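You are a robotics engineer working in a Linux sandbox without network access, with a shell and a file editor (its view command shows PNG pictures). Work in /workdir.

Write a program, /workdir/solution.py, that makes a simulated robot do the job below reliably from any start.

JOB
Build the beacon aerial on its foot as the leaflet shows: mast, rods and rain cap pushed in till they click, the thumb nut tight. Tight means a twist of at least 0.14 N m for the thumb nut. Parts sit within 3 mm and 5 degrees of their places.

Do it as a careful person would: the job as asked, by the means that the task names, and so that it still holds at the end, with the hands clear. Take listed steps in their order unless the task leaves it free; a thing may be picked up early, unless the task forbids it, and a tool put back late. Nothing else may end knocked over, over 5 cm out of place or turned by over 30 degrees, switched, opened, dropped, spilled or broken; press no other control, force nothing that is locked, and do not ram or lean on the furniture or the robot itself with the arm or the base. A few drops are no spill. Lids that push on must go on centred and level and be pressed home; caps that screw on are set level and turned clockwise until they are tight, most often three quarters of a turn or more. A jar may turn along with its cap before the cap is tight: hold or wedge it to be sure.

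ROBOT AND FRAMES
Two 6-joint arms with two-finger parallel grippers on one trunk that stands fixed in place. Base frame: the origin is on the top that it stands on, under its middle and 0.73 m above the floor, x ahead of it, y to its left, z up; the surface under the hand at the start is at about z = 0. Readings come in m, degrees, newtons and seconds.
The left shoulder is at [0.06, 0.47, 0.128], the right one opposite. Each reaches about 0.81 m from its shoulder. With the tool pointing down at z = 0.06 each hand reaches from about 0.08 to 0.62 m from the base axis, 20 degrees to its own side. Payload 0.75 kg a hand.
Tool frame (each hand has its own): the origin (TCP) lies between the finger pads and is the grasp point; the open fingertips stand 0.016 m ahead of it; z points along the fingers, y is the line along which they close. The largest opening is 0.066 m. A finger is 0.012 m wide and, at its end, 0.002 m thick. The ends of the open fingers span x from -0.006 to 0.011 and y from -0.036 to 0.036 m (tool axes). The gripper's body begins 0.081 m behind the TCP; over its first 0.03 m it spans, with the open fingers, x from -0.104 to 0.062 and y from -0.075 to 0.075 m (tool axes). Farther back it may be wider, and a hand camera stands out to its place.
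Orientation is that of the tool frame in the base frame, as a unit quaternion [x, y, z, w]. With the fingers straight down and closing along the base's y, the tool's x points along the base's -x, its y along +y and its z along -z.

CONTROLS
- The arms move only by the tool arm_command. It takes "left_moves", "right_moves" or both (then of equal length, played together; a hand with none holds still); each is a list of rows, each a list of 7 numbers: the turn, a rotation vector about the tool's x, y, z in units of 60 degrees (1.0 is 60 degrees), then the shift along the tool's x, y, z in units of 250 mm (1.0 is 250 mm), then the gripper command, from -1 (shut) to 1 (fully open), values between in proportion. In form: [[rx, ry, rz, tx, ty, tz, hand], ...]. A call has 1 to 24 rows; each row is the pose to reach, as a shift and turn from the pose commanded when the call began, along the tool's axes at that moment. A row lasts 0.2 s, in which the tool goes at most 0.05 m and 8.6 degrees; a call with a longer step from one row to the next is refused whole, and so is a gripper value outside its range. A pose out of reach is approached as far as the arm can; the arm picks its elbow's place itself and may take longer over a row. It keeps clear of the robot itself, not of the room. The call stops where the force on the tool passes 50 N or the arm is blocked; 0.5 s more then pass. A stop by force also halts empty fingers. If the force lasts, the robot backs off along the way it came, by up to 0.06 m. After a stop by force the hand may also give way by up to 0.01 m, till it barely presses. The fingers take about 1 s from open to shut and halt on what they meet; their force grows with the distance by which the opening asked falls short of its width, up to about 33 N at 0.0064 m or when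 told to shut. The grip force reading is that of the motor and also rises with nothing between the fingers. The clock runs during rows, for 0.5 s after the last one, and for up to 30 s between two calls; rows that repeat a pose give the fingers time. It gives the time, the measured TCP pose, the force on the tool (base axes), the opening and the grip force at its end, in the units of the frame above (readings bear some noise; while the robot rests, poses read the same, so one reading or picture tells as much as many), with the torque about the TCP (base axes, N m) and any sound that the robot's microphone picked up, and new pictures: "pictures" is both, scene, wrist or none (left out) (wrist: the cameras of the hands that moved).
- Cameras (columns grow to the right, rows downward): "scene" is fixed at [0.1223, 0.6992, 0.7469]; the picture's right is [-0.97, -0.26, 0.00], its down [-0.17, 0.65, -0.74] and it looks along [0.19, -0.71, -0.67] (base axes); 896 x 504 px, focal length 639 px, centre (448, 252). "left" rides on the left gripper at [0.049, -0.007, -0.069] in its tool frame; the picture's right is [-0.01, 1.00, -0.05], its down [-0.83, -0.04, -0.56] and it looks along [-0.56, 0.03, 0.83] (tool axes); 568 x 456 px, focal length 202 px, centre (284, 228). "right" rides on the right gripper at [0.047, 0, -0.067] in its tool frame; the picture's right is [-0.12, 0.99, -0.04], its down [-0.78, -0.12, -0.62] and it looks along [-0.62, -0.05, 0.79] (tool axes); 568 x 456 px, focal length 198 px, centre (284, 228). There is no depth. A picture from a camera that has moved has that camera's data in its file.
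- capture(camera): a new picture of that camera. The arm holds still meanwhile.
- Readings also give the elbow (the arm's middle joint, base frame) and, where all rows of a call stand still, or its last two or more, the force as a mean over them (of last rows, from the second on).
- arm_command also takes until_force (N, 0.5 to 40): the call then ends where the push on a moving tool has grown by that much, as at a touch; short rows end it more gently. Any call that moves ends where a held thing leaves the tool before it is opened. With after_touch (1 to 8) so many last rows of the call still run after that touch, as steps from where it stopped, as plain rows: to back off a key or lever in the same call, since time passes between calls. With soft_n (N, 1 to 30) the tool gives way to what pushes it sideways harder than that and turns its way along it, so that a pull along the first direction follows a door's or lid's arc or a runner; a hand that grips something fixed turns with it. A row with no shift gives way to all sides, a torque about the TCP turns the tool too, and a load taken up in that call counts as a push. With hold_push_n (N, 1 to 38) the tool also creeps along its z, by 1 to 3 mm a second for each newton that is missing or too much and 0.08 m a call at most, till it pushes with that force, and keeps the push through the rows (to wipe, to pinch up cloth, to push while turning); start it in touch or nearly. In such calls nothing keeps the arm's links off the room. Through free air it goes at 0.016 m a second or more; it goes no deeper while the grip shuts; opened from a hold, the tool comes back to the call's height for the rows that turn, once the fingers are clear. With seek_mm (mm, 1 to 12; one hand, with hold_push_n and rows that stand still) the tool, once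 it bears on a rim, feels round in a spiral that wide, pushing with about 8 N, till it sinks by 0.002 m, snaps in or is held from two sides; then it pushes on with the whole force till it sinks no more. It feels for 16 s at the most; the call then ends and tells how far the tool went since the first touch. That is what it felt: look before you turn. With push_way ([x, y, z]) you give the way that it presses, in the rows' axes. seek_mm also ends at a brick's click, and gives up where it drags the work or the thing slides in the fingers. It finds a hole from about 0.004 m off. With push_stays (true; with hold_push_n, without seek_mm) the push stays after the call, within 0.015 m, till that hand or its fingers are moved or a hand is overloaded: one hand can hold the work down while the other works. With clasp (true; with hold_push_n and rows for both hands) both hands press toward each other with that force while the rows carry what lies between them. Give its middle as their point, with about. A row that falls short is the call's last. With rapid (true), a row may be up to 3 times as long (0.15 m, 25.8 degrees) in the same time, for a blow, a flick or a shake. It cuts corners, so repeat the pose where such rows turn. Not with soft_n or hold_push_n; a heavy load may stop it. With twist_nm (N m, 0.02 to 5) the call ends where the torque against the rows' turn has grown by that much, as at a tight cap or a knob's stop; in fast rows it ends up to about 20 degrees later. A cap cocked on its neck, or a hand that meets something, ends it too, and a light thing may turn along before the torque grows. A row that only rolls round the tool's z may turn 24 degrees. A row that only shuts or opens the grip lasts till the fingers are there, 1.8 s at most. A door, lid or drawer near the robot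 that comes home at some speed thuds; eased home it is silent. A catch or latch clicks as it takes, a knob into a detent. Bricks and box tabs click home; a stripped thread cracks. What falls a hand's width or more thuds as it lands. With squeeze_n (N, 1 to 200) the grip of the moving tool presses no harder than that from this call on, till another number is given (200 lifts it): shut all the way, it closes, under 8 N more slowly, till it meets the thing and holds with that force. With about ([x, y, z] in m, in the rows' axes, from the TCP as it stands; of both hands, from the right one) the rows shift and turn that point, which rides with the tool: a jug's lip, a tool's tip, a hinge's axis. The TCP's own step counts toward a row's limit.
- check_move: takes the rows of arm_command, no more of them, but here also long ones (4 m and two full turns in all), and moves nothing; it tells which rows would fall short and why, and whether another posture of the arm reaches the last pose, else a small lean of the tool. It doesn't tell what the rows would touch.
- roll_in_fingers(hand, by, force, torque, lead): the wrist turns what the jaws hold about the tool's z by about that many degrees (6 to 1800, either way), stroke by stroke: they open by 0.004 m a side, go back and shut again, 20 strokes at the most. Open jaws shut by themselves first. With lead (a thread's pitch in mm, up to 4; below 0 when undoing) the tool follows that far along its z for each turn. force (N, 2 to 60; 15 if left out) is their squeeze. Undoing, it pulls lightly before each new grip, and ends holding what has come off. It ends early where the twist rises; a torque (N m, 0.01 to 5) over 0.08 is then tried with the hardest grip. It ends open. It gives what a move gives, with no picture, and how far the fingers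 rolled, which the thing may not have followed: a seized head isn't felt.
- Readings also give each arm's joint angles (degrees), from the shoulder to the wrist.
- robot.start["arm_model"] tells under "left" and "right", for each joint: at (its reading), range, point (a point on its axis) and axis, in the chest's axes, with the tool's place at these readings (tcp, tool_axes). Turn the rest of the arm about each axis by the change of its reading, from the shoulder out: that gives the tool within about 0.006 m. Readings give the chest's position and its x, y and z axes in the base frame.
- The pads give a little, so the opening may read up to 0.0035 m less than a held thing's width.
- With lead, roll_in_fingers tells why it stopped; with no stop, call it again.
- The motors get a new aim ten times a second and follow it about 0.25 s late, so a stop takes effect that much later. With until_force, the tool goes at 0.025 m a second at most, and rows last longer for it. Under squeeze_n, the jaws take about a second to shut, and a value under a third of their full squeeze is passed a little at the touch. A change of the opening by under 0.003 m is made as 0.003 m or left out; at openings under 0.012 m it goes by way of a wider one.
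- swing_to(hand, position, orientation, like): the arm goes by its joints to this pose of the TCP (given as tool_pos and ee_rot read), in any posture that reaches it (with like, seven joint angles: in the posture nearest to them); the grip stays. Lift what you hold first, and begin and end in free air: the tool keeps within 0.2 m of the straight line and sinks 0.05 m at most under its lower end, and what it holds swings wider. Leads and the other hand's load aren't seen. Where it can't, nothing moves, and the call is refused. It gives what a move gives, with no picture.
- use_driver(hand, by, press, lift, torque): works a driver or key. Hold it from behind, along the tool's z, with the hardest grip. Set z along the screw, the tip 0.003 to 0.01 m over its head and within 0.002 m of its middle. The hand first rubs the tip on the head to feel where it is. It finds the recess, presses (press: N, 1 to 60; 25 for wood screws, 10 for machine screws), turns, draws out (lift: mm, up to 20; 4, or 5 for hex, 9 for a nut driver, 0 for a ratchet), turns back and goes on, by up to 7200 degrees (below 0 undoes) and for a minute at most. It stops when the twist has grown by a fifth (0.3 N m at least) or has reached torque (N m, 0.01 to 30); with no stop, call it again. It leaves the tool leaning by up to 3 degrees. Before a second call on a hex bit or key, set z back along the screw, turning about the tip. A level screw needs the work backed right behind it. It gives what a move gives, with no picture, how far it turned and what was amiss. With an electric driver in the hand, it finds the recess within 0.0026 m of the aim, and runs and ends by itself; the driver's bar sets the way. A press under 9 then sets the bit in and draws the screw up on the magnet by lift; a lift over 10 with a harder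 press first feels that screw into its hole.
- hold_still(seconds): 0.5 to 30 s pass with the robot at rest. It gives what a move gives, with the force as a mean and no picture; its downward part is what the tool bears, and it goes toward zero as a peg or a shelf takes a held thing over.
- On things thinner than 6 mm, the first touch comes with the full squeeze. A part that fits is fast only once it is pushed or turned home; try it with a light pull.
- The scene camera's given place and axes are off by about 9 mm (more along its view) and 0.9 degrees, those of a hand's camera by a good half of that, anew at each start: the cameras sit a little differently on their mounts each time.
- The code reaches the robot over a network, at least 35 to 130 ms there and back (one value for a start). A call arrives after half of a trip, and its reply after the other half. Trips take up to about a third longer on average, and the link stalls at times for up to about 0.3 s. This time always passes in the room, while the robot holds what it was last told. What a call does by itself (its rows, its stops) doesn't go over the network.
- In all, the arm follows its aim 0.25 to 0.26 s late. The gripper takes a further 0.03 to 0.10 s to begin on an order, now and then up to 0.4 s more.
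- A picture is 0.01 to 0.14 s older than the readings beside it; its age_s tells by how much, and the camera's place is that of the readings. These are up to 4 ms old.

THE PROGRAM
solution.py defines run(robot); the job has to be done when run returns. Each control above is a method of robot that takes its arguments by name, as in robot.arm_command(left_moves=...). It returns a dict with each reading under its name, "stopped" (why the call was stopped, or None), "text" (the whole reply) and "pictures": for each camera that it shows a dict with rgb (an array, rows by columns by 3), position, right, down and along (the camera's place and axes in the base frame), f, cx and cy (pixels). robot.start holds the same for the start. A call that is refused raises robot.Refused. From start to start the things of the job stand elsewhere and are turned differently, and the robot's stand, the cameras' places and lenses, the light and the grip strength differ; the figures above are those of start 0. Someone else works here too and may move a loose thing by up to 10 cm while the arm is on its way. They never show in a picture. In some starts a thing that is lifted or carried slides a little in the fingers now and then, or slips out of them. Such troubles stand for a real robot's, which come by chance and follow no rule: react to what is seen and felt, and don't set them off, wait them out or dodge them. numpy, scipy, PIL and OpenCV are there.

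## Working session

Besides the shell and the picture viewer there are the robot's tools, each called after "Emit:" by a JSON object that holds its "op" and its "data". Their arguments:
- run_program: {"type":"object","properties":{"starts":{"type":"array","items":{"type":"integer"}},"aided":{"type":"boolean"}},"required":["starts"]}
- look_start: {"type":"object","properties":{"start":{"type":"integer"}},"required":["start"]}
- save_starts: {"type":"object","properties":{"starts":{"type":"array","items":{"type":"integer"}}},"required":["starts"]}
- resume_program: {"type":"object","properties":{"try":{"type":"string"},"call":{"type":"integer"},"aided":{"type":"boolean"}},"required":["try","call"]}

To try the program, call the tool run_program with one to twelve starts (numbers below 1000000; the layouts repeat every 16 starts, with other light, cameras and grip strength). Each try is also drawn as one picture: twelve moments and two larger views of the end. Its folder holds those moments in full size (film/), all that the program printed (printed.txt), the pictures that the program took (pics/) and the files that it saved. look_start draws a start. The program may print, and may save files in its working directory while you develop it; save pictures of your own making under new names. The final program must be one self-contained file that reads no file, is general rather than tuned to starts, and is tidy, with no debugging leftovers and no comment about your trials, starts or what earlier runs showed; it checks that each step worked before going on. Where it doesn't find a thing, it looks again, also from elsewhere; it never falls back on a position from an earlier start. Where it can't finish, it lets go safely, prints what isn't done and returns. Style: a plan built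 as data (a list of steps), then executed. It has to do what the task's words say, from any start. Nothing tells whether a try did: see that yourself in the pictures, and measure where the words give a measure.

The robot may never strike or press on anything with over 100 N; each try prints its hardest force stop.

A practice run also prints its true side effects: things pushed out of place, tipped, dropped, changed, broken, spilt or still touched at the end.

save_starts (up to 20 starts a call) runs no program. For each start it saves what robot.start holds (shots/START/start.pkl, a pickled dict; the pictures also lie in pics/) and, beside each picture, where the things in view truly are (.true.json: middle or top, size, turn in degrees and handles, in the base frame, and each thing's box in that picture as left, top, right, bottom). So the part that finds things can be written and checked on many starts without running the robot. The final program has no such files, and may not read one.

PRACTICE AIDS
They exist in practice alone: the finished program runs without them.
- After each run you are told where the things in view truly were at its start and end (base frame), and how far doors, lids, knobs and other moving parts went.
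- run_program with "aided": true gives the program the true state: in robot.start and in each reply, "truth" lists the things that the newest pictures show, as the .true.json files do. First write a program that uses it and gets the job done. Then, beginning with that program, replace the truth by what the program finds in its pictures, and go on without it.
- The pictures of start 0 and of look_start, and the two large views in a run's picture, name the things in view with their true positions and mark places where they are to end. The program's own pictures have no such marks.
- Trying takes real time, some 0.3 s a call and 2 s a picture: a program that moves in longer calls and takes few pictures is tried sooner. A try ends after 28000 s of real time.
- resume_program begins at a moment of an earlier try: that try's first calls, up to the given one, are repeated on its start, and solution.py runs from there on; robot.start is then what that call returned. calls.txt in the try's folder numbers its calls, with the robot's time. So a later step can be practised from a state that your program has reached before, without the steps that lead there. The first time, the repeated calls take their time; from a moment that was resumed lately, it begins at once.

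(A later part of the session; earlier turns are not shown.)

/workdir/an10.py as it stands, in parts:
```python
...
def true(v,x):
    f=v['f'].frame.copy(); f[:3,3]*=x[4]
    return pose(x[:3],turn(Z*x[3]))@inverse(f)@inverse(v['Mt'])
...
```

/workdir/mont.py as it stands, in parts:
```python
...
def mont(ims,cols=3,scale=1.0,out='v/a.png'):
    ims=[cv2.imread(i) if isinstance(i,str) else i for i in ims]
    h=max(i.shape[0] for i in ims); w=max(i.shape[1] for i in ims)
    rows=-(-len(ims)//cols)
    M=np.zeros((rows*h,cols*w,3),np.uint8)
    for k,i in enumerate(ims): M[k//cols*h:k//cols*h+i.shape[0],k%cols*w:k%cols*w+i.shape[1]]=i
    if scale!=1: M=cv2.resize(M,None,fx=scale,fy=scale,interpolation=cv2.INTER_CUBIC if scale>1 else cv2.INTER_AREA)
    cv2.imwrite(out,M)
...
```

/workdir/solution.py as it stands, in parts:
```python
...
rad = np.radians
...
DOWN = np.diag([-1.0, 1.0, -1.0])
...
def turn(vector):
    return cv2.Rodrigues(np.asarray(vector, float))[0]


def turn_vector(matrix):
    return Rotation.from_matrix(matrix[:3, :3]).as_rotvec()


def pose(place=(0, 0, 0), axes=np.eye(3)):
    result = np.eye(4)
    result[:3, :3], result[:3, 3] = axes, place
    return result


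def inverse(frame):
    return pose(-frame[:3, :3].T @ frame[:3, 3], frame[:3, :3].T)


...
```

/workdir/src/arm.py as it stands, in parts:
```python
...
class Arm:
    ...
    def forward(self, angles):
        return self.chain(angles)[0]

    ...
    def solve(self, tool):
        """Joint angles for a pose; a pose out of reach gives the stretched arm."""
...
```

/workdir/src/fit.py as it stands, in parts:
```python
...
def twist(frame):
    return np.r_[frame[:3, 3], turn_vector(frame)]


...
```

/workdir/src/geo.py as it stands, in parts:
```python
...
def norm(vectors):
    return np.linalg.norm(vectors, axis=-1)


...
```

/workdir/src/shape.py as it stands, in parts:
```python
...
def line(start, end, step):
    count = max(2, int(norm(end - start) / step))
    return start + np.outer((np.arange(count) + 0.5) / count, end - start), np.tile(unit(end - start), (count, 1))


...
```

```bash
cd /workdir && cat src/arm.py src/belief.py dev.py mont.py kin0.py
```

```text
def box_points(low, high, gap):
    counts = np.ceil((np.subtract(high, low)) / gap).astype(int) + 1
    grid = np.stack(np.meshgrid(*map(np.linspace, low, high, counts)), -1).reshape(-1, 3)
    return grid[((grid == low) | (grid == high)).any(1)] / 1000


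HAND_BOXES = (((-46, -75, -100), (22, 75, -78)), ((-32, -38, -160), (32, 38, -100)), ((-25, -32, -225), (25, 32, -160)),
              ((-120, -28, -145), (-40, 28, -92)))
HAND_POINTS = np.vstack([box_points(low, high, 19) for low, high in HAND_BOXES])
CAMERA_POINTS = box_points((-11, -11, -22), (11, 11, 0), 11)
FINGER_SECTIONS = ((16, -0.6, 9.2, 0, 1.6), (8, -3.5, 10.8, 0.8, 5), (0, -6.5, 12.4, 1.6, 9), (-14, -12, 15, 3, 15),
                   (-30, -18, 18, 5, 28), (-46, -24, 20, 6, 32), (-64, -30, 20, 8, 32))
FINGER_POINTS = [(x, out, z) for z, back, front, inner, outer in FINGER_SECTIONS
                 for x in (back, (back + front) / 2, front) for out in (inner, outer)]
OPEN = 0.066


class Arm:
    """Kinematics of one arm, and what was last read from it and asked of it."""

    ELBOW_BEND = np.arctan(0.2)
    SAG = rad([0, 1.1, 0.4, 0, 0, 0])
    EASY = rad([[-140, -60, 24, -100, 15, -166], [140, 64, 150, 100, 119, 166]])

    def __init__(self, side, start):
        model = start["arm_model"][side]
        chain = np.vstack([np.array(model["point"])[[1, 3, 5]], model["tcp"]])
        self.side, self.sign = side, 1 if side == "left" else -1
        self.shoulder = chain[0] + start["chest position"]
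        self.lengths = norm(np.diff(chain, axis=0))
        self.take(start)
        self.commanded, self.opening, self.holds = self.read, OPEN, None
        self.mount = inverse(self.read) @ Picture(start["pictures"][side]).stated

    def take(self, reply):
        side, mirror = self.side, -self.sign
        self.read = pose(reply[f"{side}_tool_pos"], Rotation.from_quat(reply[f"{side}_ee_rot"]).as_matrix())
        self.angles = rad(np.delete(reply[f"{side}_joint angles"], 2)) * [mirror, 1, 1, mirror, 1, mirror]
        self.width, self.force = reply[f"{side}_width"], np.array(reply[f"{side}_wrist_force"])

    def chain(self, angles):
        """The tool's pose, and a point and the axis of each joint."""
        upper, fore, hand = self.lengths
        waist = turn(Z * angles[0])
        elbow = self.shoulder + waist @ turn(Y * (angles[1] + self.ELBOW_BEND))[:, 2] * upper
        forearm = waist @ turn(Y * (angles[1] + angles[2])) @ turn(Z * angles[3])
        wrist = elbow + forearm[:, 2] * fore
        tool = forearm @ turn(Y * angles[4]) @ turn(Z * angles[5])
        points = np.array([self.shoulder, self.shoulder, elbow, wrist, wrist, wrist])
        axes = np.array([Z, waist[:, 1], waist[:, 1], forearm[:, 2], forearm[:, 1], tool[:, 2]])
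        return pose(wrist + tool[:, 2] * hand, tool), points, axes

    def forward(self, angles):
        return self.chain(angles)[0]

    def rates(self, angles):
        """Shift and turn of the tool, in its own axes, for each joint."""
        tool, points, axes = self.chain(angles)
        return np.hstack([np.cross(axes, tool[:3, 3] - points) @ tool[:3, :3], axes @ tool[:3, :3]]).T

    def solve(self, tool):
        """Joint angles for a pose; a pose out of reach gives the stretched arm."""
        upper, fore, hand = self.lengths
        wrist = tool[:3, 3] - tool[:3, 2] * hand - self.shoulder
        reach = np.clip(norm(wrist), 0.05, upper + fore - 1e-6)
        waist = np.arctan2(wrist[1], wrist[0])
        lift = np.arctan2(norm(wrist[:2]), wrist[2]) - np.arccos((upper ** 2 + reach ** 2 - fore ** 2) / (2 * upper * reach))
        bend = np.arccos((reach ** 2 - upper ** 2 - fore ** 2) / (2 * upper * fore))
        rest = (turn(Z * waist) @ turn(Y * (lift + bend))).T @ tool[:3, :3]
        return np.array([waist, lift - self.ELBOW_BEND, bend + self.ELBOW_BEND, np.arctan2(rest[1, 2], rest[0, 2]),
                         np.arccos(np.clip(rest[2, 2], -1, 1)), np.arctan2(rest[2, 1], -rest[2, 0])])

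    def ease(self, angles):
        """Degrees left to the nearest joint limit, or till the hand's bracket meets the forearm."""
        bracket = max(rad(140) - abs(angles[5]), rad(98) - angles[4])
        return np.degrees(min((angles - self.EASY[0]).min(), (self.EASY[1] - angles).min(), bracket))

    def within_reach(self, tool):
        """The pose, drawn level toward the shoulder if the arm would have to stretch."""
        wrist = tool[:3, 3] - tool[:3, 2] * self.lengths[2] - self.shoulder
        excess = norm(wrist[:2]) - np.sqrt(max((0.99 * self.lengths[:2].sum()) ** 2 - wrist[2] ** 2, 0.01))
        return pose(-max(excess, 0) * unit(wrist * [1, 1, 0])) @ tool

    def body(self, tool, opening):
        """Points on the hand and forearm, each with the room it needs around it."""
        _, joints, _ = self.chain(self.solve(tool))
        fingers = [Fingers(opening).corners(FINGER_POINTS, side) for side in (1, -1)]
        groups = [(apply(tool, np.vstack(fingers)), 0.0), (apply(tool, HAND_POINTS), 0.009),
                  (apply(tool @ self.mount, CAMERA_POINTS), 0.005), (np.linspace(joints[2], joints[3], 12), 0.04)]
        return np.vstack([points for points, _ in groups]), np.concatenate([np.full(len(p), r) for p, r in groups])


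class Belief:
    """A Kalman filter over the arms' errors, the size of the kit and the poses of the things.

    Poses are in the base frame with z counted from the table; that of a held thing is in its tool's frame.
    """

    ARM_ERRORS = np.r_[rad([1.2, 0.8, 1.0, 2.5, 2.5, 2.5]), 0.002, 0.002, 0.006, rad([0.35] * 3)]
    DRIFT = spread(0.7, 0.2)

    def __init__(self, arms):
        self.values, self.slots, self.covariance, self.seen_from = {}, {}, np.zeros((0, 0)), {}
        self.put("size", np.array([0.97]), np.array([[0.025 ** 2]]))
        for arm in arms:
            self.put(arm.side, np.zeros(12), np.diag(self.ARM_ERRORS ** 2))
            self.put(f"{arm.side} drift", np.zeros(6), self.DRIFT)
            self.seen_from[arm.side] = arm.read

    def __getitem__(self, name):
        return self.values[name]

    @property
    def mm(self):
        """A millimetre of the drawing, in metres."""
        return self["size"][0] / 1000

    def shape(self, name):
        return Shape(SOLIDS[kind_of(name)], MARKS.get(kind_of(name), ()), self["size"][0])

    def put(self, name, value, covariance):
        if name not in self.slots:
            self.slots[name] = slice(len(self.covariance), len(self.covariance) + len(covariance))
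            self.covariance = np.pad(self.covariance, (0, len(covariance)))
        self.values[name] = value
        self.loosen(name, covariance, keep=0)

    def loosen(self, name, covariance, keep=1.0):
        slot = self.slots[name]
        self.covariance[slot] *= keep
        self.covariance[:, slot] *= keep
        self.covariance[slot, slot] += covariance

    def tool(self, arm):
        """Where the tool truly is."""
        errors = self[arm.side]
        bent = arm.read @ inverse(arm.forward(arm.angles)) @ arm.forward(arm.angles + errors[:6])
        return pose(errors[6:9]) @ bent @ pose(axes=turn(errors[9:])) @ nudge(self[f"{arm.side} drift"])

    def angles(self, arm, tool):
        """The joint readings at which the tool truly has that pose."""
        errors = self[arm.side]
        hand = pose(axes=turn(errors[9:])) @ nudge(self[f"{arm.side} drift"])
        return arm.solve(pose(-errors[6:9]) @ tool @ inverse(hand)) - errors[:6]

    def camera(self, arm):
        return self.tool(arm) @ arm.mount

    def moved(self, arm):
        """Forgets the local part of the arm's error by as much as it has moved since its last picture."""
        gone, name = twist(inverse(self.seen_from[arm.side]) @ arm.read), f"{arm.side} drift"
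        keep = 0.97 * np.exp(-norm(gone[:3]) / 0.25 - norm(gone[3:]) / 1.2)
        self.values[name] = keep * self[name]
        self.loosen(name, (1 - keep ** 2) * self.DRIFT, keep)
        self.seen_from[arm.side] = arm.read

    def in_view(self, arm, name):
        """The thing's pose in the arm's camera, and how that changes with each estimate."""
        held = arm.holds == name
        from_tool = self[name] if held else inverse(self.tool(arm)) @ self[name]
        seen = inverse(arm.mount) @ from_tool
        rates = np.zeros((6, len(self.covariance)))
        rates[:, self.slots[name]] = np.eye(6)
        rates[:3, self.slots["size"]] = inverse(seen)[:3, 3:] / self["size"]
        if not held:
            carry = -adjoint(inverse(from_tool))
            rates[:, self.slots[arm.side]] = np.hstack([carry @ arm.rates(arm.angles), carry[:, :3] @ arm.read[:3, :3].T, carry[:, 3:]])
            rates[:, self.slots[f"{arm.side} drift"]] = carry
        return seen, rates

    def observe(self, arm, picture, name, blockers, least):
        """Fits the thing in the picture and learns from it if at least that share of its edges is found."""
        guess, rates = self.in_view(arm, name)
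        prior = rates @ self.covariance @ rates.T + spread(0.08, 0.08)
        found = fit(picture, [(self.shape(name), np.eye(4))], guess, prior, blockers)
        surprise = twist(inverse(guess) @ found.frame)
        found.good = found.share >= least and found.count >= 15 and surprise @ np.linalg.solve(prior, surprise) < 45
        if found.good:
            gain = self.covariance @ rates.T @ np.linalg.inv(prior)
            self.covariance -= gain @ (prior - np.linalg.inv(found.information + np.linalg.inv(prior))) @ gain.T
            self.covariance = (self.covariance + self.covariance.T) / 2
            for key, slot in self.slots.items():
                step = gain[slot] @ surprise
                self.values[key] = self[key] @ nudge(step) if self[key].ndim == 2 else self[key] + step
        return found
import os
os.environ['OMP_NUM_THREADS']='1'
exec(open('src/geo.py').read()+open('src/shape.py').read()+open('src/fit.py').read()+''.join(open(f'src/{n}.py').read() for n in('parts','arm','belief'))+open('kin0.py').read())
import pickle,sys,json,glob
from mont import mont
from scipy.optimize import least_squares
np.set_printoptions(precision=2,suppress=True,linewidth=200)
def match(pic,px,nr,reach,sig):
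    off,st=pic.crossings(px,nr,reach)
    w=np.where(st>1.5,st/(st+6),0); sc=w*np.exp(-.5*(off/sig)**2); k=sc.argmax(1); i=np.arange(len(k))
    return off[i,k],w[i,k]
def dp(d): return pose(d[:3],turn(d[3:6]))
def draw(pic,sets,zoom=2,gamma=.7,crop=None):
    im=cv2.resize((255*(np.clip(pic.rgb[:,:,::-1],0,255)/255)**gamma).astype(np.uint8),None,fx=zoom,fy=zoom,interpolation=cv2.INTER_CUBIC)
    for px,col in sets:
        for p in px:
            if abs(p).max()<3000: cv2.circle(im,tuple(np.rint((p+.5)*zoom-.5).astype(int).tolist()),1 if zoom>1.6 else 0,col,-1)
    if crop is not None:
        x,y,w,h=[int(c*zoom) for c in crop]; x=max(x,0);y=max(y,0); im=im[y:y+h,x:x+w]
    return im
def refine_dims(make,P,sig,items,widths=(3,2.5,2,1.5,1,.8,.6,.6),psig=None):
    """items: dicts with p (picture), frame (cam<-obj), blockers; make(P)->[(shape,frame)]"""
    P=np.array(P,float);P0=P.copy()
    for width in widths:
        H=np.diag(1/np.array(sig,float)**2); g=H@(P0-P); back=[]; sh=[]
        for it in items:
            p,fr=it['p'],it['frame']
            def pts(P):
                o=[]
                for (s,at),(_,at0) in zip(make(P),B0):
                    a,d=s.edges(inverse(fr@at)[:3,3],max(norm((fr@at0)[:3,3]),.07)*2.03/p.focal); o.append((apply(fr@at,a),d@(fr@at)[:3,:3].T))
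                return [np.vstack(c) for c in zip(*o)]
            B0=make(P); a,d=pts(P); v=visible(p,a,[(s,fr@at) for s,at in B0]+list(it.get('blockers',())))&(norm(np.cross(unit(a),d))>.15)
            if v.sum()<10: continue
            px=p.pixels(a[v]); nr=p.normals(a[v],d[v]); Jp=np.einsum('ni,nij->nj',nr,pixel_rates(p,a[v],fr))
            Jd=np.zeros((v.sum(),len(P)))
            for k in range(len(P)):
                b=pts(P+np.eye(len(P))[k]*1e-5)[0]
                if len(b)==len(a): Jd[:,k]=((p.pixels(b[v])-px)*nr).sum(1)/1e-5
            off,st=p.crossings(px,nr,7); w=np.where(st>1.5,st/(st+6),0)/(1+(off/width)**2)**2; k=w.argmax(1); i=np.arange(len(k)); o,w=off[i,k],w[i,k]/.5
            A=np.linalg.inv((Jp.T*w)@Jp+np.linalg.inv(psig if psig is not None else spread(5,3))); B=(Jp.T*w)@Jd; e=(Jp.T*w)@o
            H+=(Jd.T*w)@Jd-B.T@A@B; g+=(Jd.T*w)@o-B.T@A@e; back.append((it,A,B,e)); sh.append(((abs(o)<.8)&(st[i,k]>2.5)).mean())
        d=np.linalg.solve(H,g); P+=d
        for it,A,B,e in back: it['frame']=it['frame']@nudge(A@(e-B@d))
    print(P,'share %.2f'%np.mean(sh),'\n  sd',np.sqrt(np.diag(np.linalg.inv(H))))
    return P
def show(p,bodies,zoom=None,size=280,blockers=(),gamma=.7):
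    px=p.pixels(outline(p,bodies,blockers)[0])
    if len(px)==0: return np.zeros((size,size,3),np.uint8)
    lo,hi=px.min(0),px.max(0); n=max((hi-lo).max()+16,40)
    return draw(p,[(px,(0,255,0))],size/n,gamma,crop=(*((lo+hi)/2-n/2),n,n))[:size,:size]
import sys,cv2,numpy as np,glob
def mont(ims,cols=3,scale=1.0,out='v/a.png'):
    ims=[cv2.imread(i) if isinstance(i,str) else i for i in ims]
    h=max(i.shape[0] for i in ims); w=max(i.shape[1] for i in ims)
    rows=-(-len(ims)//cols)
    M=np.zeros((rows*h,cols*w,3),np.uint8)
    for k,i in enumerate(ims): M[k//cols*h:k//cols*h+i.shape[0],k%cols*w:k%cols*w+i.shape[1]]=i
    if scale!=1: M=cv2.resize(M,None,fx=scale,fy=scale,interpolation=cv2.INTER_CUBIC if scale>1 else cv2.INTER_AREA)
    cv2.imwrite(out,M)
if __name__=='__main__':
    ims=[]
    for f in sys.argv[3:]:
        i=cv2.imread(f); cv2.putText(i,f.split('/')[-1][:-4],(3,14),0,.5,(0,255,255),1); ims.append(i)
    mont(ims,int(sys.argv[1]),float(sys.argv[2]))
L1,L2,L3,BEND=0.3059,0.3,0.1998,np.arctan(.2)
def shoulder(h): return np.array([.06,.47 if h=='left' else -.47,.128])
def fk(h,q,full=False):
    R=turn(Z*q[0]); p=shoulder(h); ax=[Z,R[:,1],R[:,1]]; pts=[p,p]
    p=p+R@turn(Y*(q[1]+BEND))@Z*L1; pts.append(p)
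    R=R@turn(Y*(q[1]+q[2])); p=p+R[:,2]*L2; ax.append(R[:,2]); pts+=[p,p,p]
    R=R@turn(Z*q[3]); ax.append(R[:,1]); R=R@turn(Y*q[4]); ax.append(R[:,2]); R=R@turn(Z*q[5])
    T=pose(p+R[:,2]*L3,R)
    if full:
        ax=np.array(ax); return T,np.vstack([np.cross(ax,T[:3,3]-np.array(pts)).T,ax.T])
    return T
def ik(h,T):
    w=T[:3,3]-T[:3,2]*L3-shoulder(h); d=norm(w)
    if d>L1+L2: return None
    q0=np.arctan2(w[1],w[0]); a=np.arccos((L1**2+d*d-L2**2)/(2*L1*d)); b=np.arccos((d*d-L1**2-L2**2)/(2*L1*L2))
    q1=np.arctan2(norm(w[:2]),w[2])-a-BEND; q2=b+BEND
    M=(turn(Z*q0)@turn(Y*(q1+q2))).T@T[:3,:3]
    return np.array([q0,q1,q2,np.arctan2(M[1,2],M[0,2]),np.arccos(M[2,2]),np.arctan2(M[2,1],-M[2,0])])
def readpose(r,h): return pose(r[h+'_tool_pos'],Rotation.from_quat(r[h+'_ee_rot']).as_matrix())
```

```bash
cd /workdir && cat exp3.py && cat shots/0/*scene*.true.json | head -c 3000; ls shots/0 pics | head -30; cat runs/006_start0/calls.txt | head -5
```

```text
np.set_printoptions(precision=1,suppress=True,linewidth=200)
def run(robot):
    cmd={}
    def swing(h,T):
        r=robot.swing_to(hand=h,position=T[:3,3].tolist(),orientation=Rotation.from_matrix(T[:3,:3]).as_quat().tolist()); cmd[h]=T; return r
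    def go(h,Ts,**k):
        rows=[[*(turn_vector(d)/rad(60)).tolist(),*(d[:3,3]/.25).tolist(),1] for d in[inverse(cmd[h])@T for T in Ts]]; cmd[h]=Ts[-1]
        return np.array(robot.arm_command(**{h+'_moves':rows},**k)[h+'_tool_pos'])
    swing('right',pose((.32,-.42,.26),DOWN)); h='left'; out=open('out.txt','w')
    T0=pose((.27,.06,.16),turn(Z*-1.)@DOWN@turn(Y*.3))
    for name,way in(('down',-Z),('side',unit(np.array([.7,-.7,0])))):
      for mode in 'ABCD':
        swing(h,pose(-way*.03)@T0); p=go(h,[pose(-way*.015)@T0,T0,T0]); es=[]
        for i in range(8):
            e=T0[:3,3]-p; es.append(norm(e-way*(e@way))*1e3); T=pose(e*(1 if i<2 else .7))@cmd[h]
            if mode=='A': p=go(h,[T,T])
            if mode=='B': p=go(h,[pose(-way*.012)@T,pose(-way*.005)@T,T,T])
            if mode=='C': p=go(h,[fk(h,ik(h,T)+k*rad(np.array([.4,1,-.8,.6,.6,0]))) for k in(1.2,-1,.7,-.5,0,0)])
            if mode=='D': p=go(h,[T@pose(axes=turn(Z*rad(2))),T,T])
        ls=[]
        for i in range(4):
            T=pose(way*.003)@cmd[h]; p=go(h,[T,T]); e=p-T0[:3,3]; ls.append('%.1f@%.1f'%(norm(e-way*(e@way))*1e3,e@way*1e3))
        print(name,mode,np.array(es),ls,file=out,flush=True)
pics:

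shots/0:
pics
start.pkl
1 2.0 s swing_to
2 3.5 s swing_to
3 4.6 s arm_command
4 5.5 s arm_command
5 6.5 s arm_commandcat: 'shots/0/*scene*.true.json': No such file or directory
```

View /workdir/start0/pics/000_scene.png

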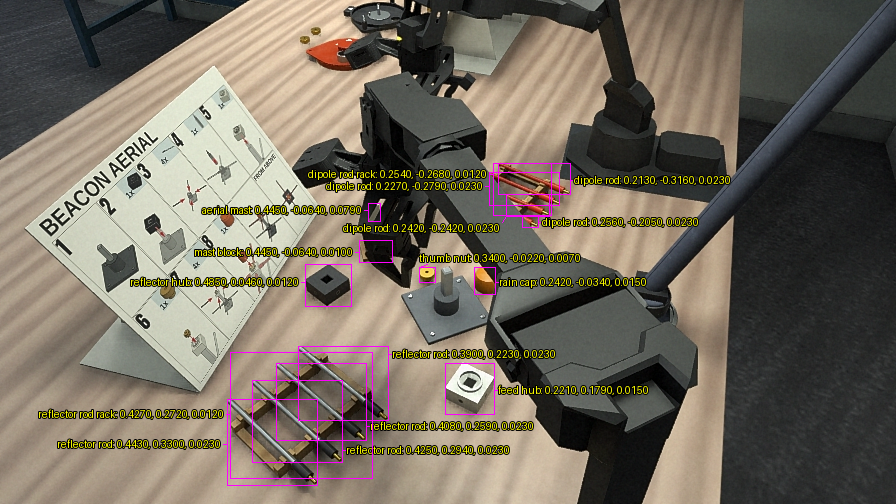

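```bash
cd /workdir && ls shots/0/pics && python3 -c "
import json
d=json.load(open('shots/0/pics/000_scene.true.json'))
print(type(d)); 
for t in (d if isinstance(d,list) else d['things']): print(t)
"; python3 -c "
import pickle
s=pickle.load(open('shots/0/start.pkl','rb'))
print(s.keys()); print(s['text']); print(s['arm_model']['left'])"
```

```text
000_left.json
000_left.png
000_left.true.json
000_right.json
000_right.png
000_right.true.json
000_scene.json
000_scene.png
000_scene.true.json
<class 'dict'>
{'name': 'reflector hub', 'centre': [0.485, 0.046, 0.012], 'size': [0.049, 0.049, 0.026], 'yaw': -117.0, 'tilt': 0, 'foot_top_z': [0.0, 0.025], 'box': [305, 264, 351, 306]}
{'name': 'feed hub', 'centre': [0.221, 0.179, 0.015], 'size': [0.049, 0.049, 0.032], 'yaw': -105.0, 'tilt': 0, 'foot_top_z': [0.0, 0.031], 'box': [445, 363, 494, 414]}
{'name': 'aerial mast', 'centre': [0.445, -0.064, 0.079], 'size': [0.022, 0.022, 0.143], 'yaw': 28.0, 'tilt': 0, 'foot_top_z': [0.007, 0.151], 'box': [368, 203, 380, 221]}
{'name': 'reflector rod', 'centre': [0.443, 0.33, 0.023], 'size': [0.013, 0.013, 0.175], 'yaw': -116.0, 'tilt': 90, 'foot_top_z': [0.017, 0.03], 'box': [227, 399, 317, 485]}
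{'name': 'reflector rod', 'centre': [0.425, 0.294, 0.023], 'size': [0.013, 0.013, 0.175], 'yaw': -116.0, 'tilt': 90, 'foot_top_z': [0.017, 0.03], 'box': [252, 380, 342, 462]}
{'name': 'reflector rod', 'centre': [0.408, 0.259, 0.023], 'size': [0.013, 0.013, 0.175], 'yaw': -116.0, 'tilt': 90, 'foot_top_z': [0.017, 0.03], 'box': [276, 363, 366, 440]}
{'name': 'reflector rod', 'centre': [0.39, 0.223, 0.023], 'size': [0.013, 0.013, 0.175], 'yaw': -116.0, 'tilt': 90, 'foot_top_z': [0.017, 0.03], 'box': [298, 346, 388, 420]}
{'name': 'dipole rod', 'centre': [0.256, -0.205, 0.023], 'size': [0.013, 0.013, 0.155], 'yaw': -111.0, 'tilt': 90, 'foot_top_z': [0.017, 0.03], 'box': [522, 215, 538, 227]}
{'name': 'dipole rod', 'centre': [0.242, -0.242, 0.023], 'size': [0.013, 0.013, 0.155], 'yaw': -111.0, 'tilt': 90, 'foot_top_z': [0.017, 0.03], 'box': [506, 194, 549, 216]}
{'name': 'dipole rod', 'centre': [0.227, -0.279, 0.023], 'size': [0.013, 0.013, 0.155], 'yaw': -111.0, 'tilt': 90, 'foot_top_z': [0.017, 0.03], 'box': [489, 172, 559, 205]}
{'name': 'dipole rod', 'centre': [0.213, -0.316, 0.023], 'size': [0.013, 0.013, 0.155], 'yaw': -111.0, 'tilt': 90, 'foot_top_z': [0.017, 0.03], 'box': [498, 163, 570, 194]}
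{'name': 'thumb nut', 'centre': [0.34, -0.022, 0.007], 'size': [0.026, 0.026, 0.016], 'yaw': -41.0, 'tilt': 0, 'foot_top_z': [0.0, 0.015], 'box': [419, 267, 435, 282]}
{'name': 'rain cap', 'centre': [0.242, -0.034, 0.015], 'size': [0.042, 0.042, 0.031], 'yaw': 131.0, 'tilt': 0, 'foot_top_z': [0.0, 0.03], 'box': [474, 267, 495, 294]}
{'name': 'mast block', 'centre': [0.445, -0.064, 0.01], 'size': [0.049, 0.049, 0.022], 'yaw': -61.0, 'tilt': 0, 'foot_top_z': [0.0, 0.021], 'box': [359, 240, 392, 262]}
{'name': 'reflector rod rack', 'centre': [0.427, 0.272, 0.012], 'size': [0.158, 0.099, 0.025], 'yaw': -116.0, 'tilt': 0, 'foot_top_z': [0.0, 0.024], 'box': [230, 352, 372, 478]}
{'name': 'dipole rod rack', 'centre': [0.254, -0.268, 0.012], 'size': [0.158, 0.099, 0.025], 'yaw': -111.0, 'tilt': 0, 'foot_top_z': [0.0, 0.024], 'box': [493, 163, 551, 215]}
dict_keys(['stopped', 'text', 'time_s', 'left_tool_pos', 'left_ee_rot', 'left_wrist_force', 'left_torque', 'left_width', 'left_grasp_force', 'left_joint angles', 'left_elbow', 'right_tool_pos', 'right_ee_rot', 'right_wrist_force', 'right_torque', 'right_width', 'right_grasp_force', 'right_joint angles', 'right_elbow', 'chest position', 'chest axes', 'pictures', 'arm_model'])
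time_s: 0.0
left_tool_pos: [0.2993, 0.1874, 0.2484]
left_ee_rot: [0.002, 1.0, 0.005, -0.005]
left_wrist_force: [0.6, -1.2, 0.5]
left_torque: [0.0, -0.02, 0.0]
left_width: 0.0659
left_grasp_force: 0.0
left_joint angles: [49.7, 2.8, 0.0, 82.8, 0.1, 95.3, 49.4]
left_elbow: [0.1083, 0.4131, 0.4249]
right_tool_pos: [0.3461, -0.0706, 0.2466]
right_ee_rot: [-0.001, 1.0, -0.007, -0.005]
right_wrist_force: [1.2, -0.6, 0.5]
right_torque: [0.0, 0.0, -0.01]
right_width: 0.0659
right_grasp_force: 0.1
right_joint angles: [54.4, 32.4, 0.0, 38.7, 0.0, 109.9, 54.2]
right_elbow: [0.1829, -0.298, 0.349]
chest position: [-0.0, -0.0001, 0.1283]
chest axes: [[1.0, -0.0002, 0.0], [0.0002, 1.0, 0.0], [0.0, 0.0, 1.0]]
{'at': [49.69, 2.8, 0.0, 82.76, 0.14, 95.34, 49.41], 'range': [[-175.0, 175.0], [-104.0, 70.0], [0.0, 0.0], [2.0, 178.0], [-175.0, 175.0], [-105.0, 126.0], [-175.0, 175.0]], 'point': [[0.06, 0.47, -0.048], [0.06, 0.47, 0.0], [0.06, 0.47, 0.0], [0.108, 0.4135, 0.2968], [0.237, 0.2614, 0.3122], [0.3015, 0.1854, 0.32], [0.3002, 0.1865, 0.2152]], 'axis': [[0.0, 0.0, -1.0], [0.7625, 0.647, 0.0], [0.0, 0.0, 0.0], [0.7625, 0.647, 0.0], [-0.645, 0.7602, -0.0773], [0.7626, 0.6468, -0.0025], [0.0121, -0.0104, 0.9999]], 'slides': [False, False, False, False, False, False, False], 'tcp': [0.2992, 0.1875, 0.1202], 'tool_axes': [[-0.9999, 0.0042, 0.0113], [0.0043, 0.9999, 0.0104], [-0.0113, 0.0104, -0.9999]]}
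```

```bash
cd /workdir && cat > lay.py <<'E'
import json,glob,numpy as np
FOOT={0:(.294,.037,40),1:(.31,-.09,45),2:(.302,-.026,42),3:(.315,.03,45),4:(.26,.09,45),5:(.38,.056,45),6:(.26,-.04,45),7:(.376,-.056,45),8:(.24,-.14,45),9:(.365,-.14,45),10:(.31,-.14,45),11:(.34,-.085,45),12:(.334,0,45),13:(.3,0,45),14:(.263,0,45),15:(.33,-.06,45)}
def layout(k):
    out=[]
    for s in (k,k+16,k+32):
        for f in glob.glob(f'shots/{s}/pics/*.true.json'):
            for t in json.load(open(f))['things']:
                if not any(o['name']==t['name'] and np.linalg.norm(np.subtract(o['centre'],t['centre']))<.01 for o in out): out.append(t)
    return out
if __name__=='__main__':
    import cv2
    from mont import mont
    ims=[]
    for k in range(16):
        im=np.full((330,480,3),230,np.uint8); P=lambda x,y:(int(240-y*400),int(310-x*400))
        L=layout(k); print(k,len(L),[t['name'] for t in L if not any(w in t['name'] for w in('rod','hub','mast','nut','cap','leaflet'))])
        for t in L:
            c=np.array(t['centre'][:2]);a=np.radians(t['yaw']);u=np.array([np.cos(a),np.sin(a)]);v=np.array([-u[1],u[0]]);s=t['size']
            if t['name'].endswith('rod'): cv2.line(im,P(*(c+v*s[2]/2)),P(*(c-v*s[2]/2)),(0,0,255) if 'dip' in t['name'] else (90,90,90),2); cv2.circle(im,P(*(c-v*s[2]/2)),3,(0,160,200),-1)
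            else:
                col={'reflector hub':(0,0,0),'feed hub':(255,255,255),'thumb nut':(0,200,220),'rain cap':(0,120,255),'aerial mast':(255,0,0)}.get(t['name'],(60,120,150))
                cv2.polylines(im,[np.array([P(*(c+i*u*s[0]/2+j*v*s[1]/2)) for i,j in((1,1),(1,-1),(-1,-1),(-1,1))])],True,col,2)
        f=np.array(FOOT[k][:2])
        for i in range(4):
            a=np.radians(FOOT[k][2]+90*i); cv2.line(im,P(*f),P(*(f+.185*np.array([np.cos(a),np.sin(a)]))),(0,150,0),1)
        for y in(.47,-.47,0): cv2.circle(im,P(.06 if y else 0,y),20,(0,0,0),1)
        cv2.putText(im,str(k),(5,20),0,.6,(0,0,0),2); cv2.rectangle(im,(0,0),(479,329),(0,0,0)); ims.append(im)
    mont(ims,4)
E
python3 lay.py
```

```text
0 16 []
1 16 []
2 16 []
3 16 []
4 16 []
5 16 []
6 16 []
7 16 []
8 16 []
9 16 []
10 16 []
11 16 []
12 16 []
13 16 []
14 16 []
15 16 []
```

View /workdir/v/a.png

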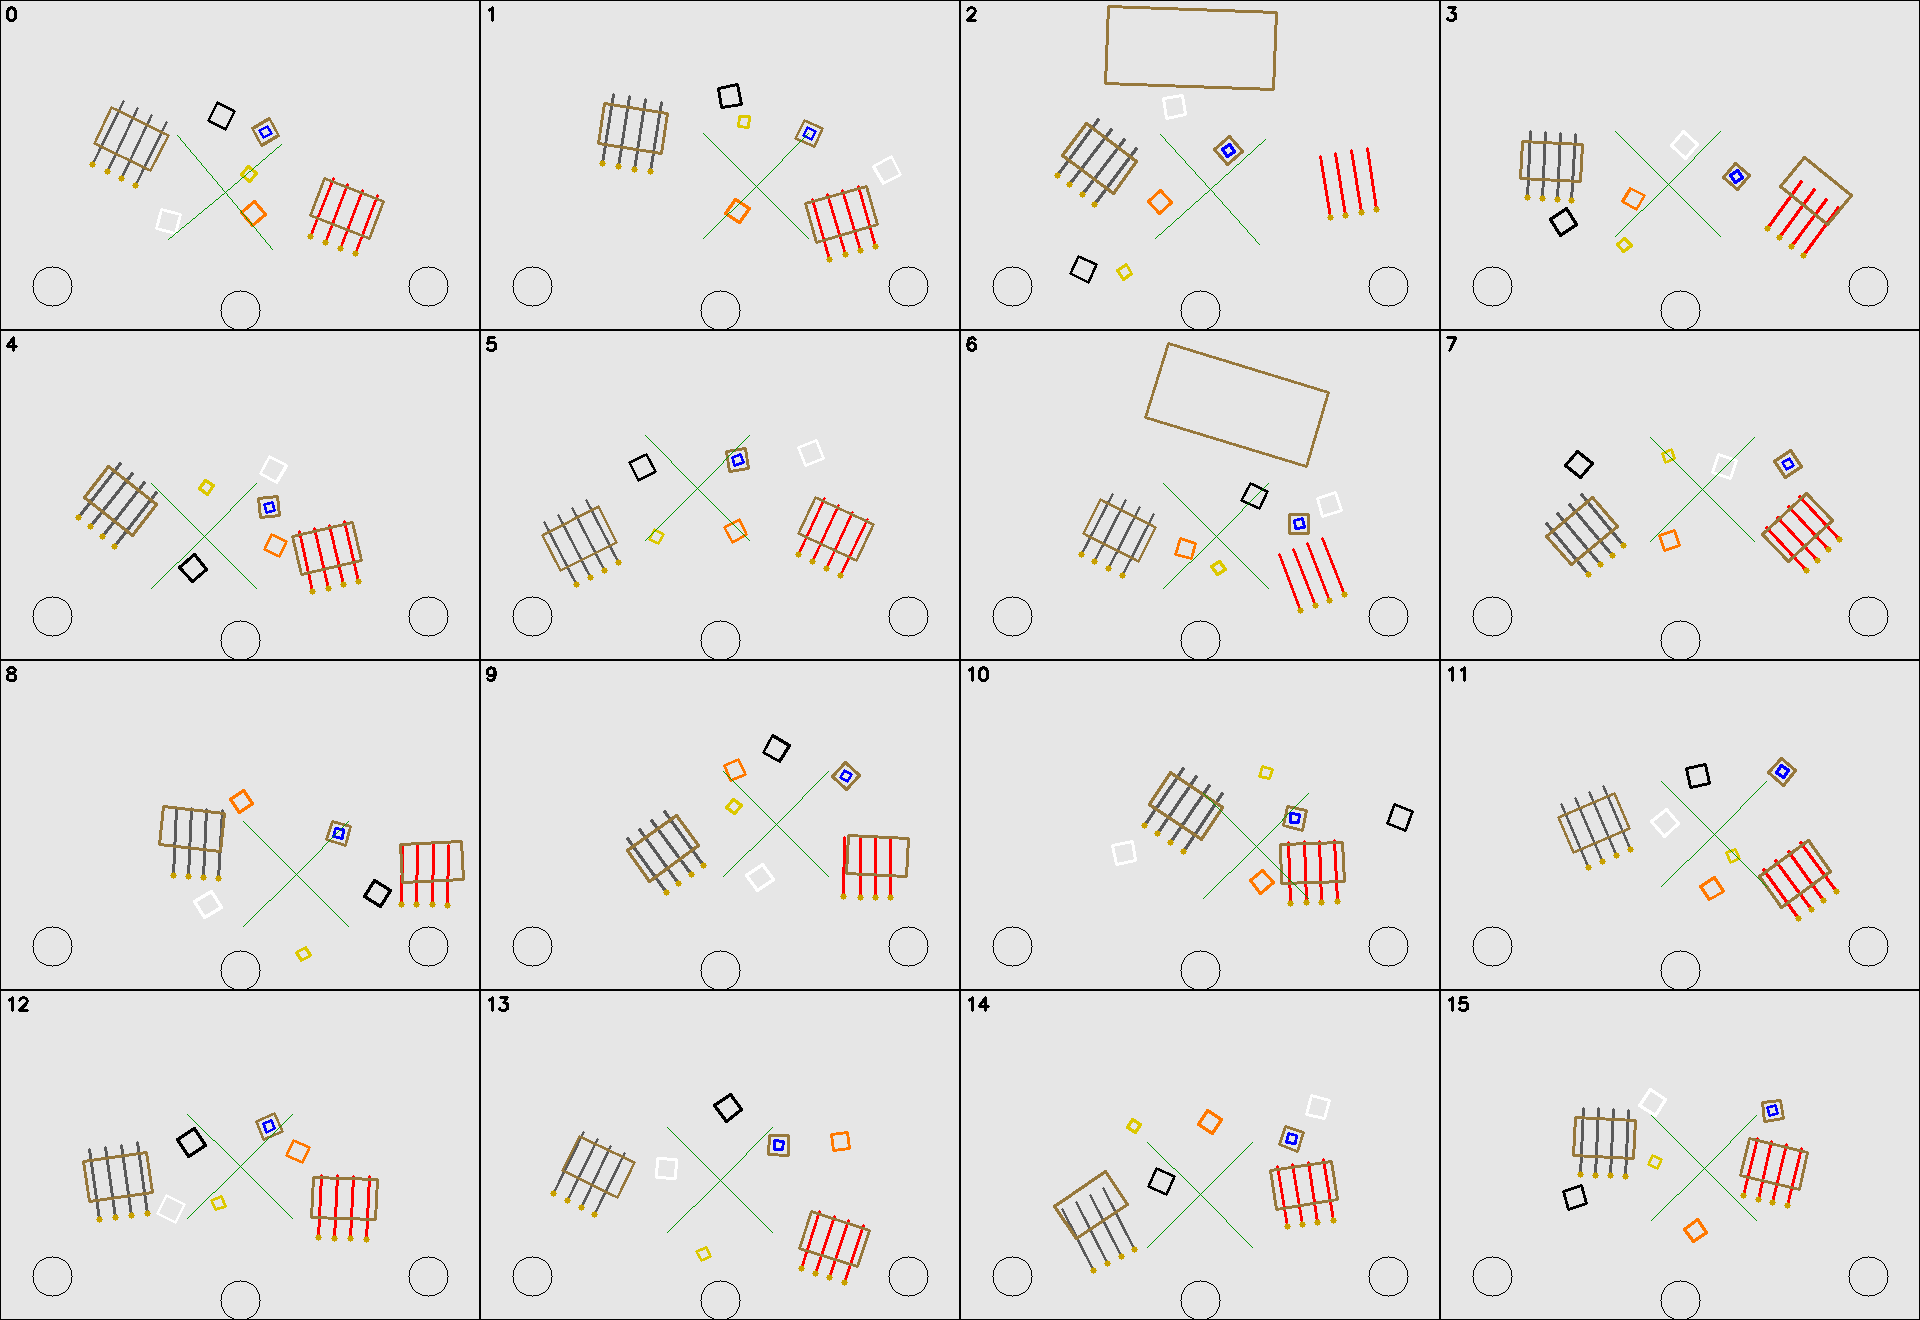

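```bash
cd /workdir
cat > exp4.py <<'E'

import pickle
def run(robot):
    arms=[Arm(s,robot.start) for s in('left','right')]; log=[]
    def go(arm,T,**k):
        a,b=arm.solve(arm.commanded),arm.solve(T)
        for n in range(2,60):
            Ts=[arm.forward(q) for q in np.linspace(a,b,n)]; d=np.array([twist(inverse(p)@q) for p,q in zip(Ts,Ts[1:])])
            if norm(d[:,:3]).max()<.045 and norm(d[:,3:]).max()<rad(8.3): break
        Ts=Ts[1:]+Ts[-1:]
        for i in range(0,len(Ts),20):
            rows=[[*(turn_vector(d)/rad(60)).tolist(),*(d[:3,3]/.25).tolist(),1] for d in[inverse(arm.commanded)@T for T in Ts[i:i+20]]]; arm.commanded=Ts[i:i+20][-1]
            r=robot.arm_command(**{arm.side+'_moves':rows},**k)
            if r['stopped']: print(r['stopped'])
        return r
    for arm in arms[::-1]:
        arm.commanded=arm.forward(arm.angles)
    go(arms[1],pose((.27,-.5,.25),DOWN))
    for arm in arms:
        for x,y,yaw in((.38,.22,0),(.33,.04,0),(.18,.1,-10),(.15,.25,-75),(.24,.36,0)):
            r=go(arm,pose((x,y*arm.sign,.24),turn(Z*rad(yaw*arm.sign))@DOWN),pictures='wrist'); r['side']=arm.side; log.append(r)
        if arm.side=='left': go(arm,pose((.27,.5,.25),DOWN))
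    pickle.dump((robot.start,log),open('log.pkl','wb'))
E
cat src/{geo,shape,fit,parts,arm}.py exp4.py > solution.py
```

```text
(no output)
```

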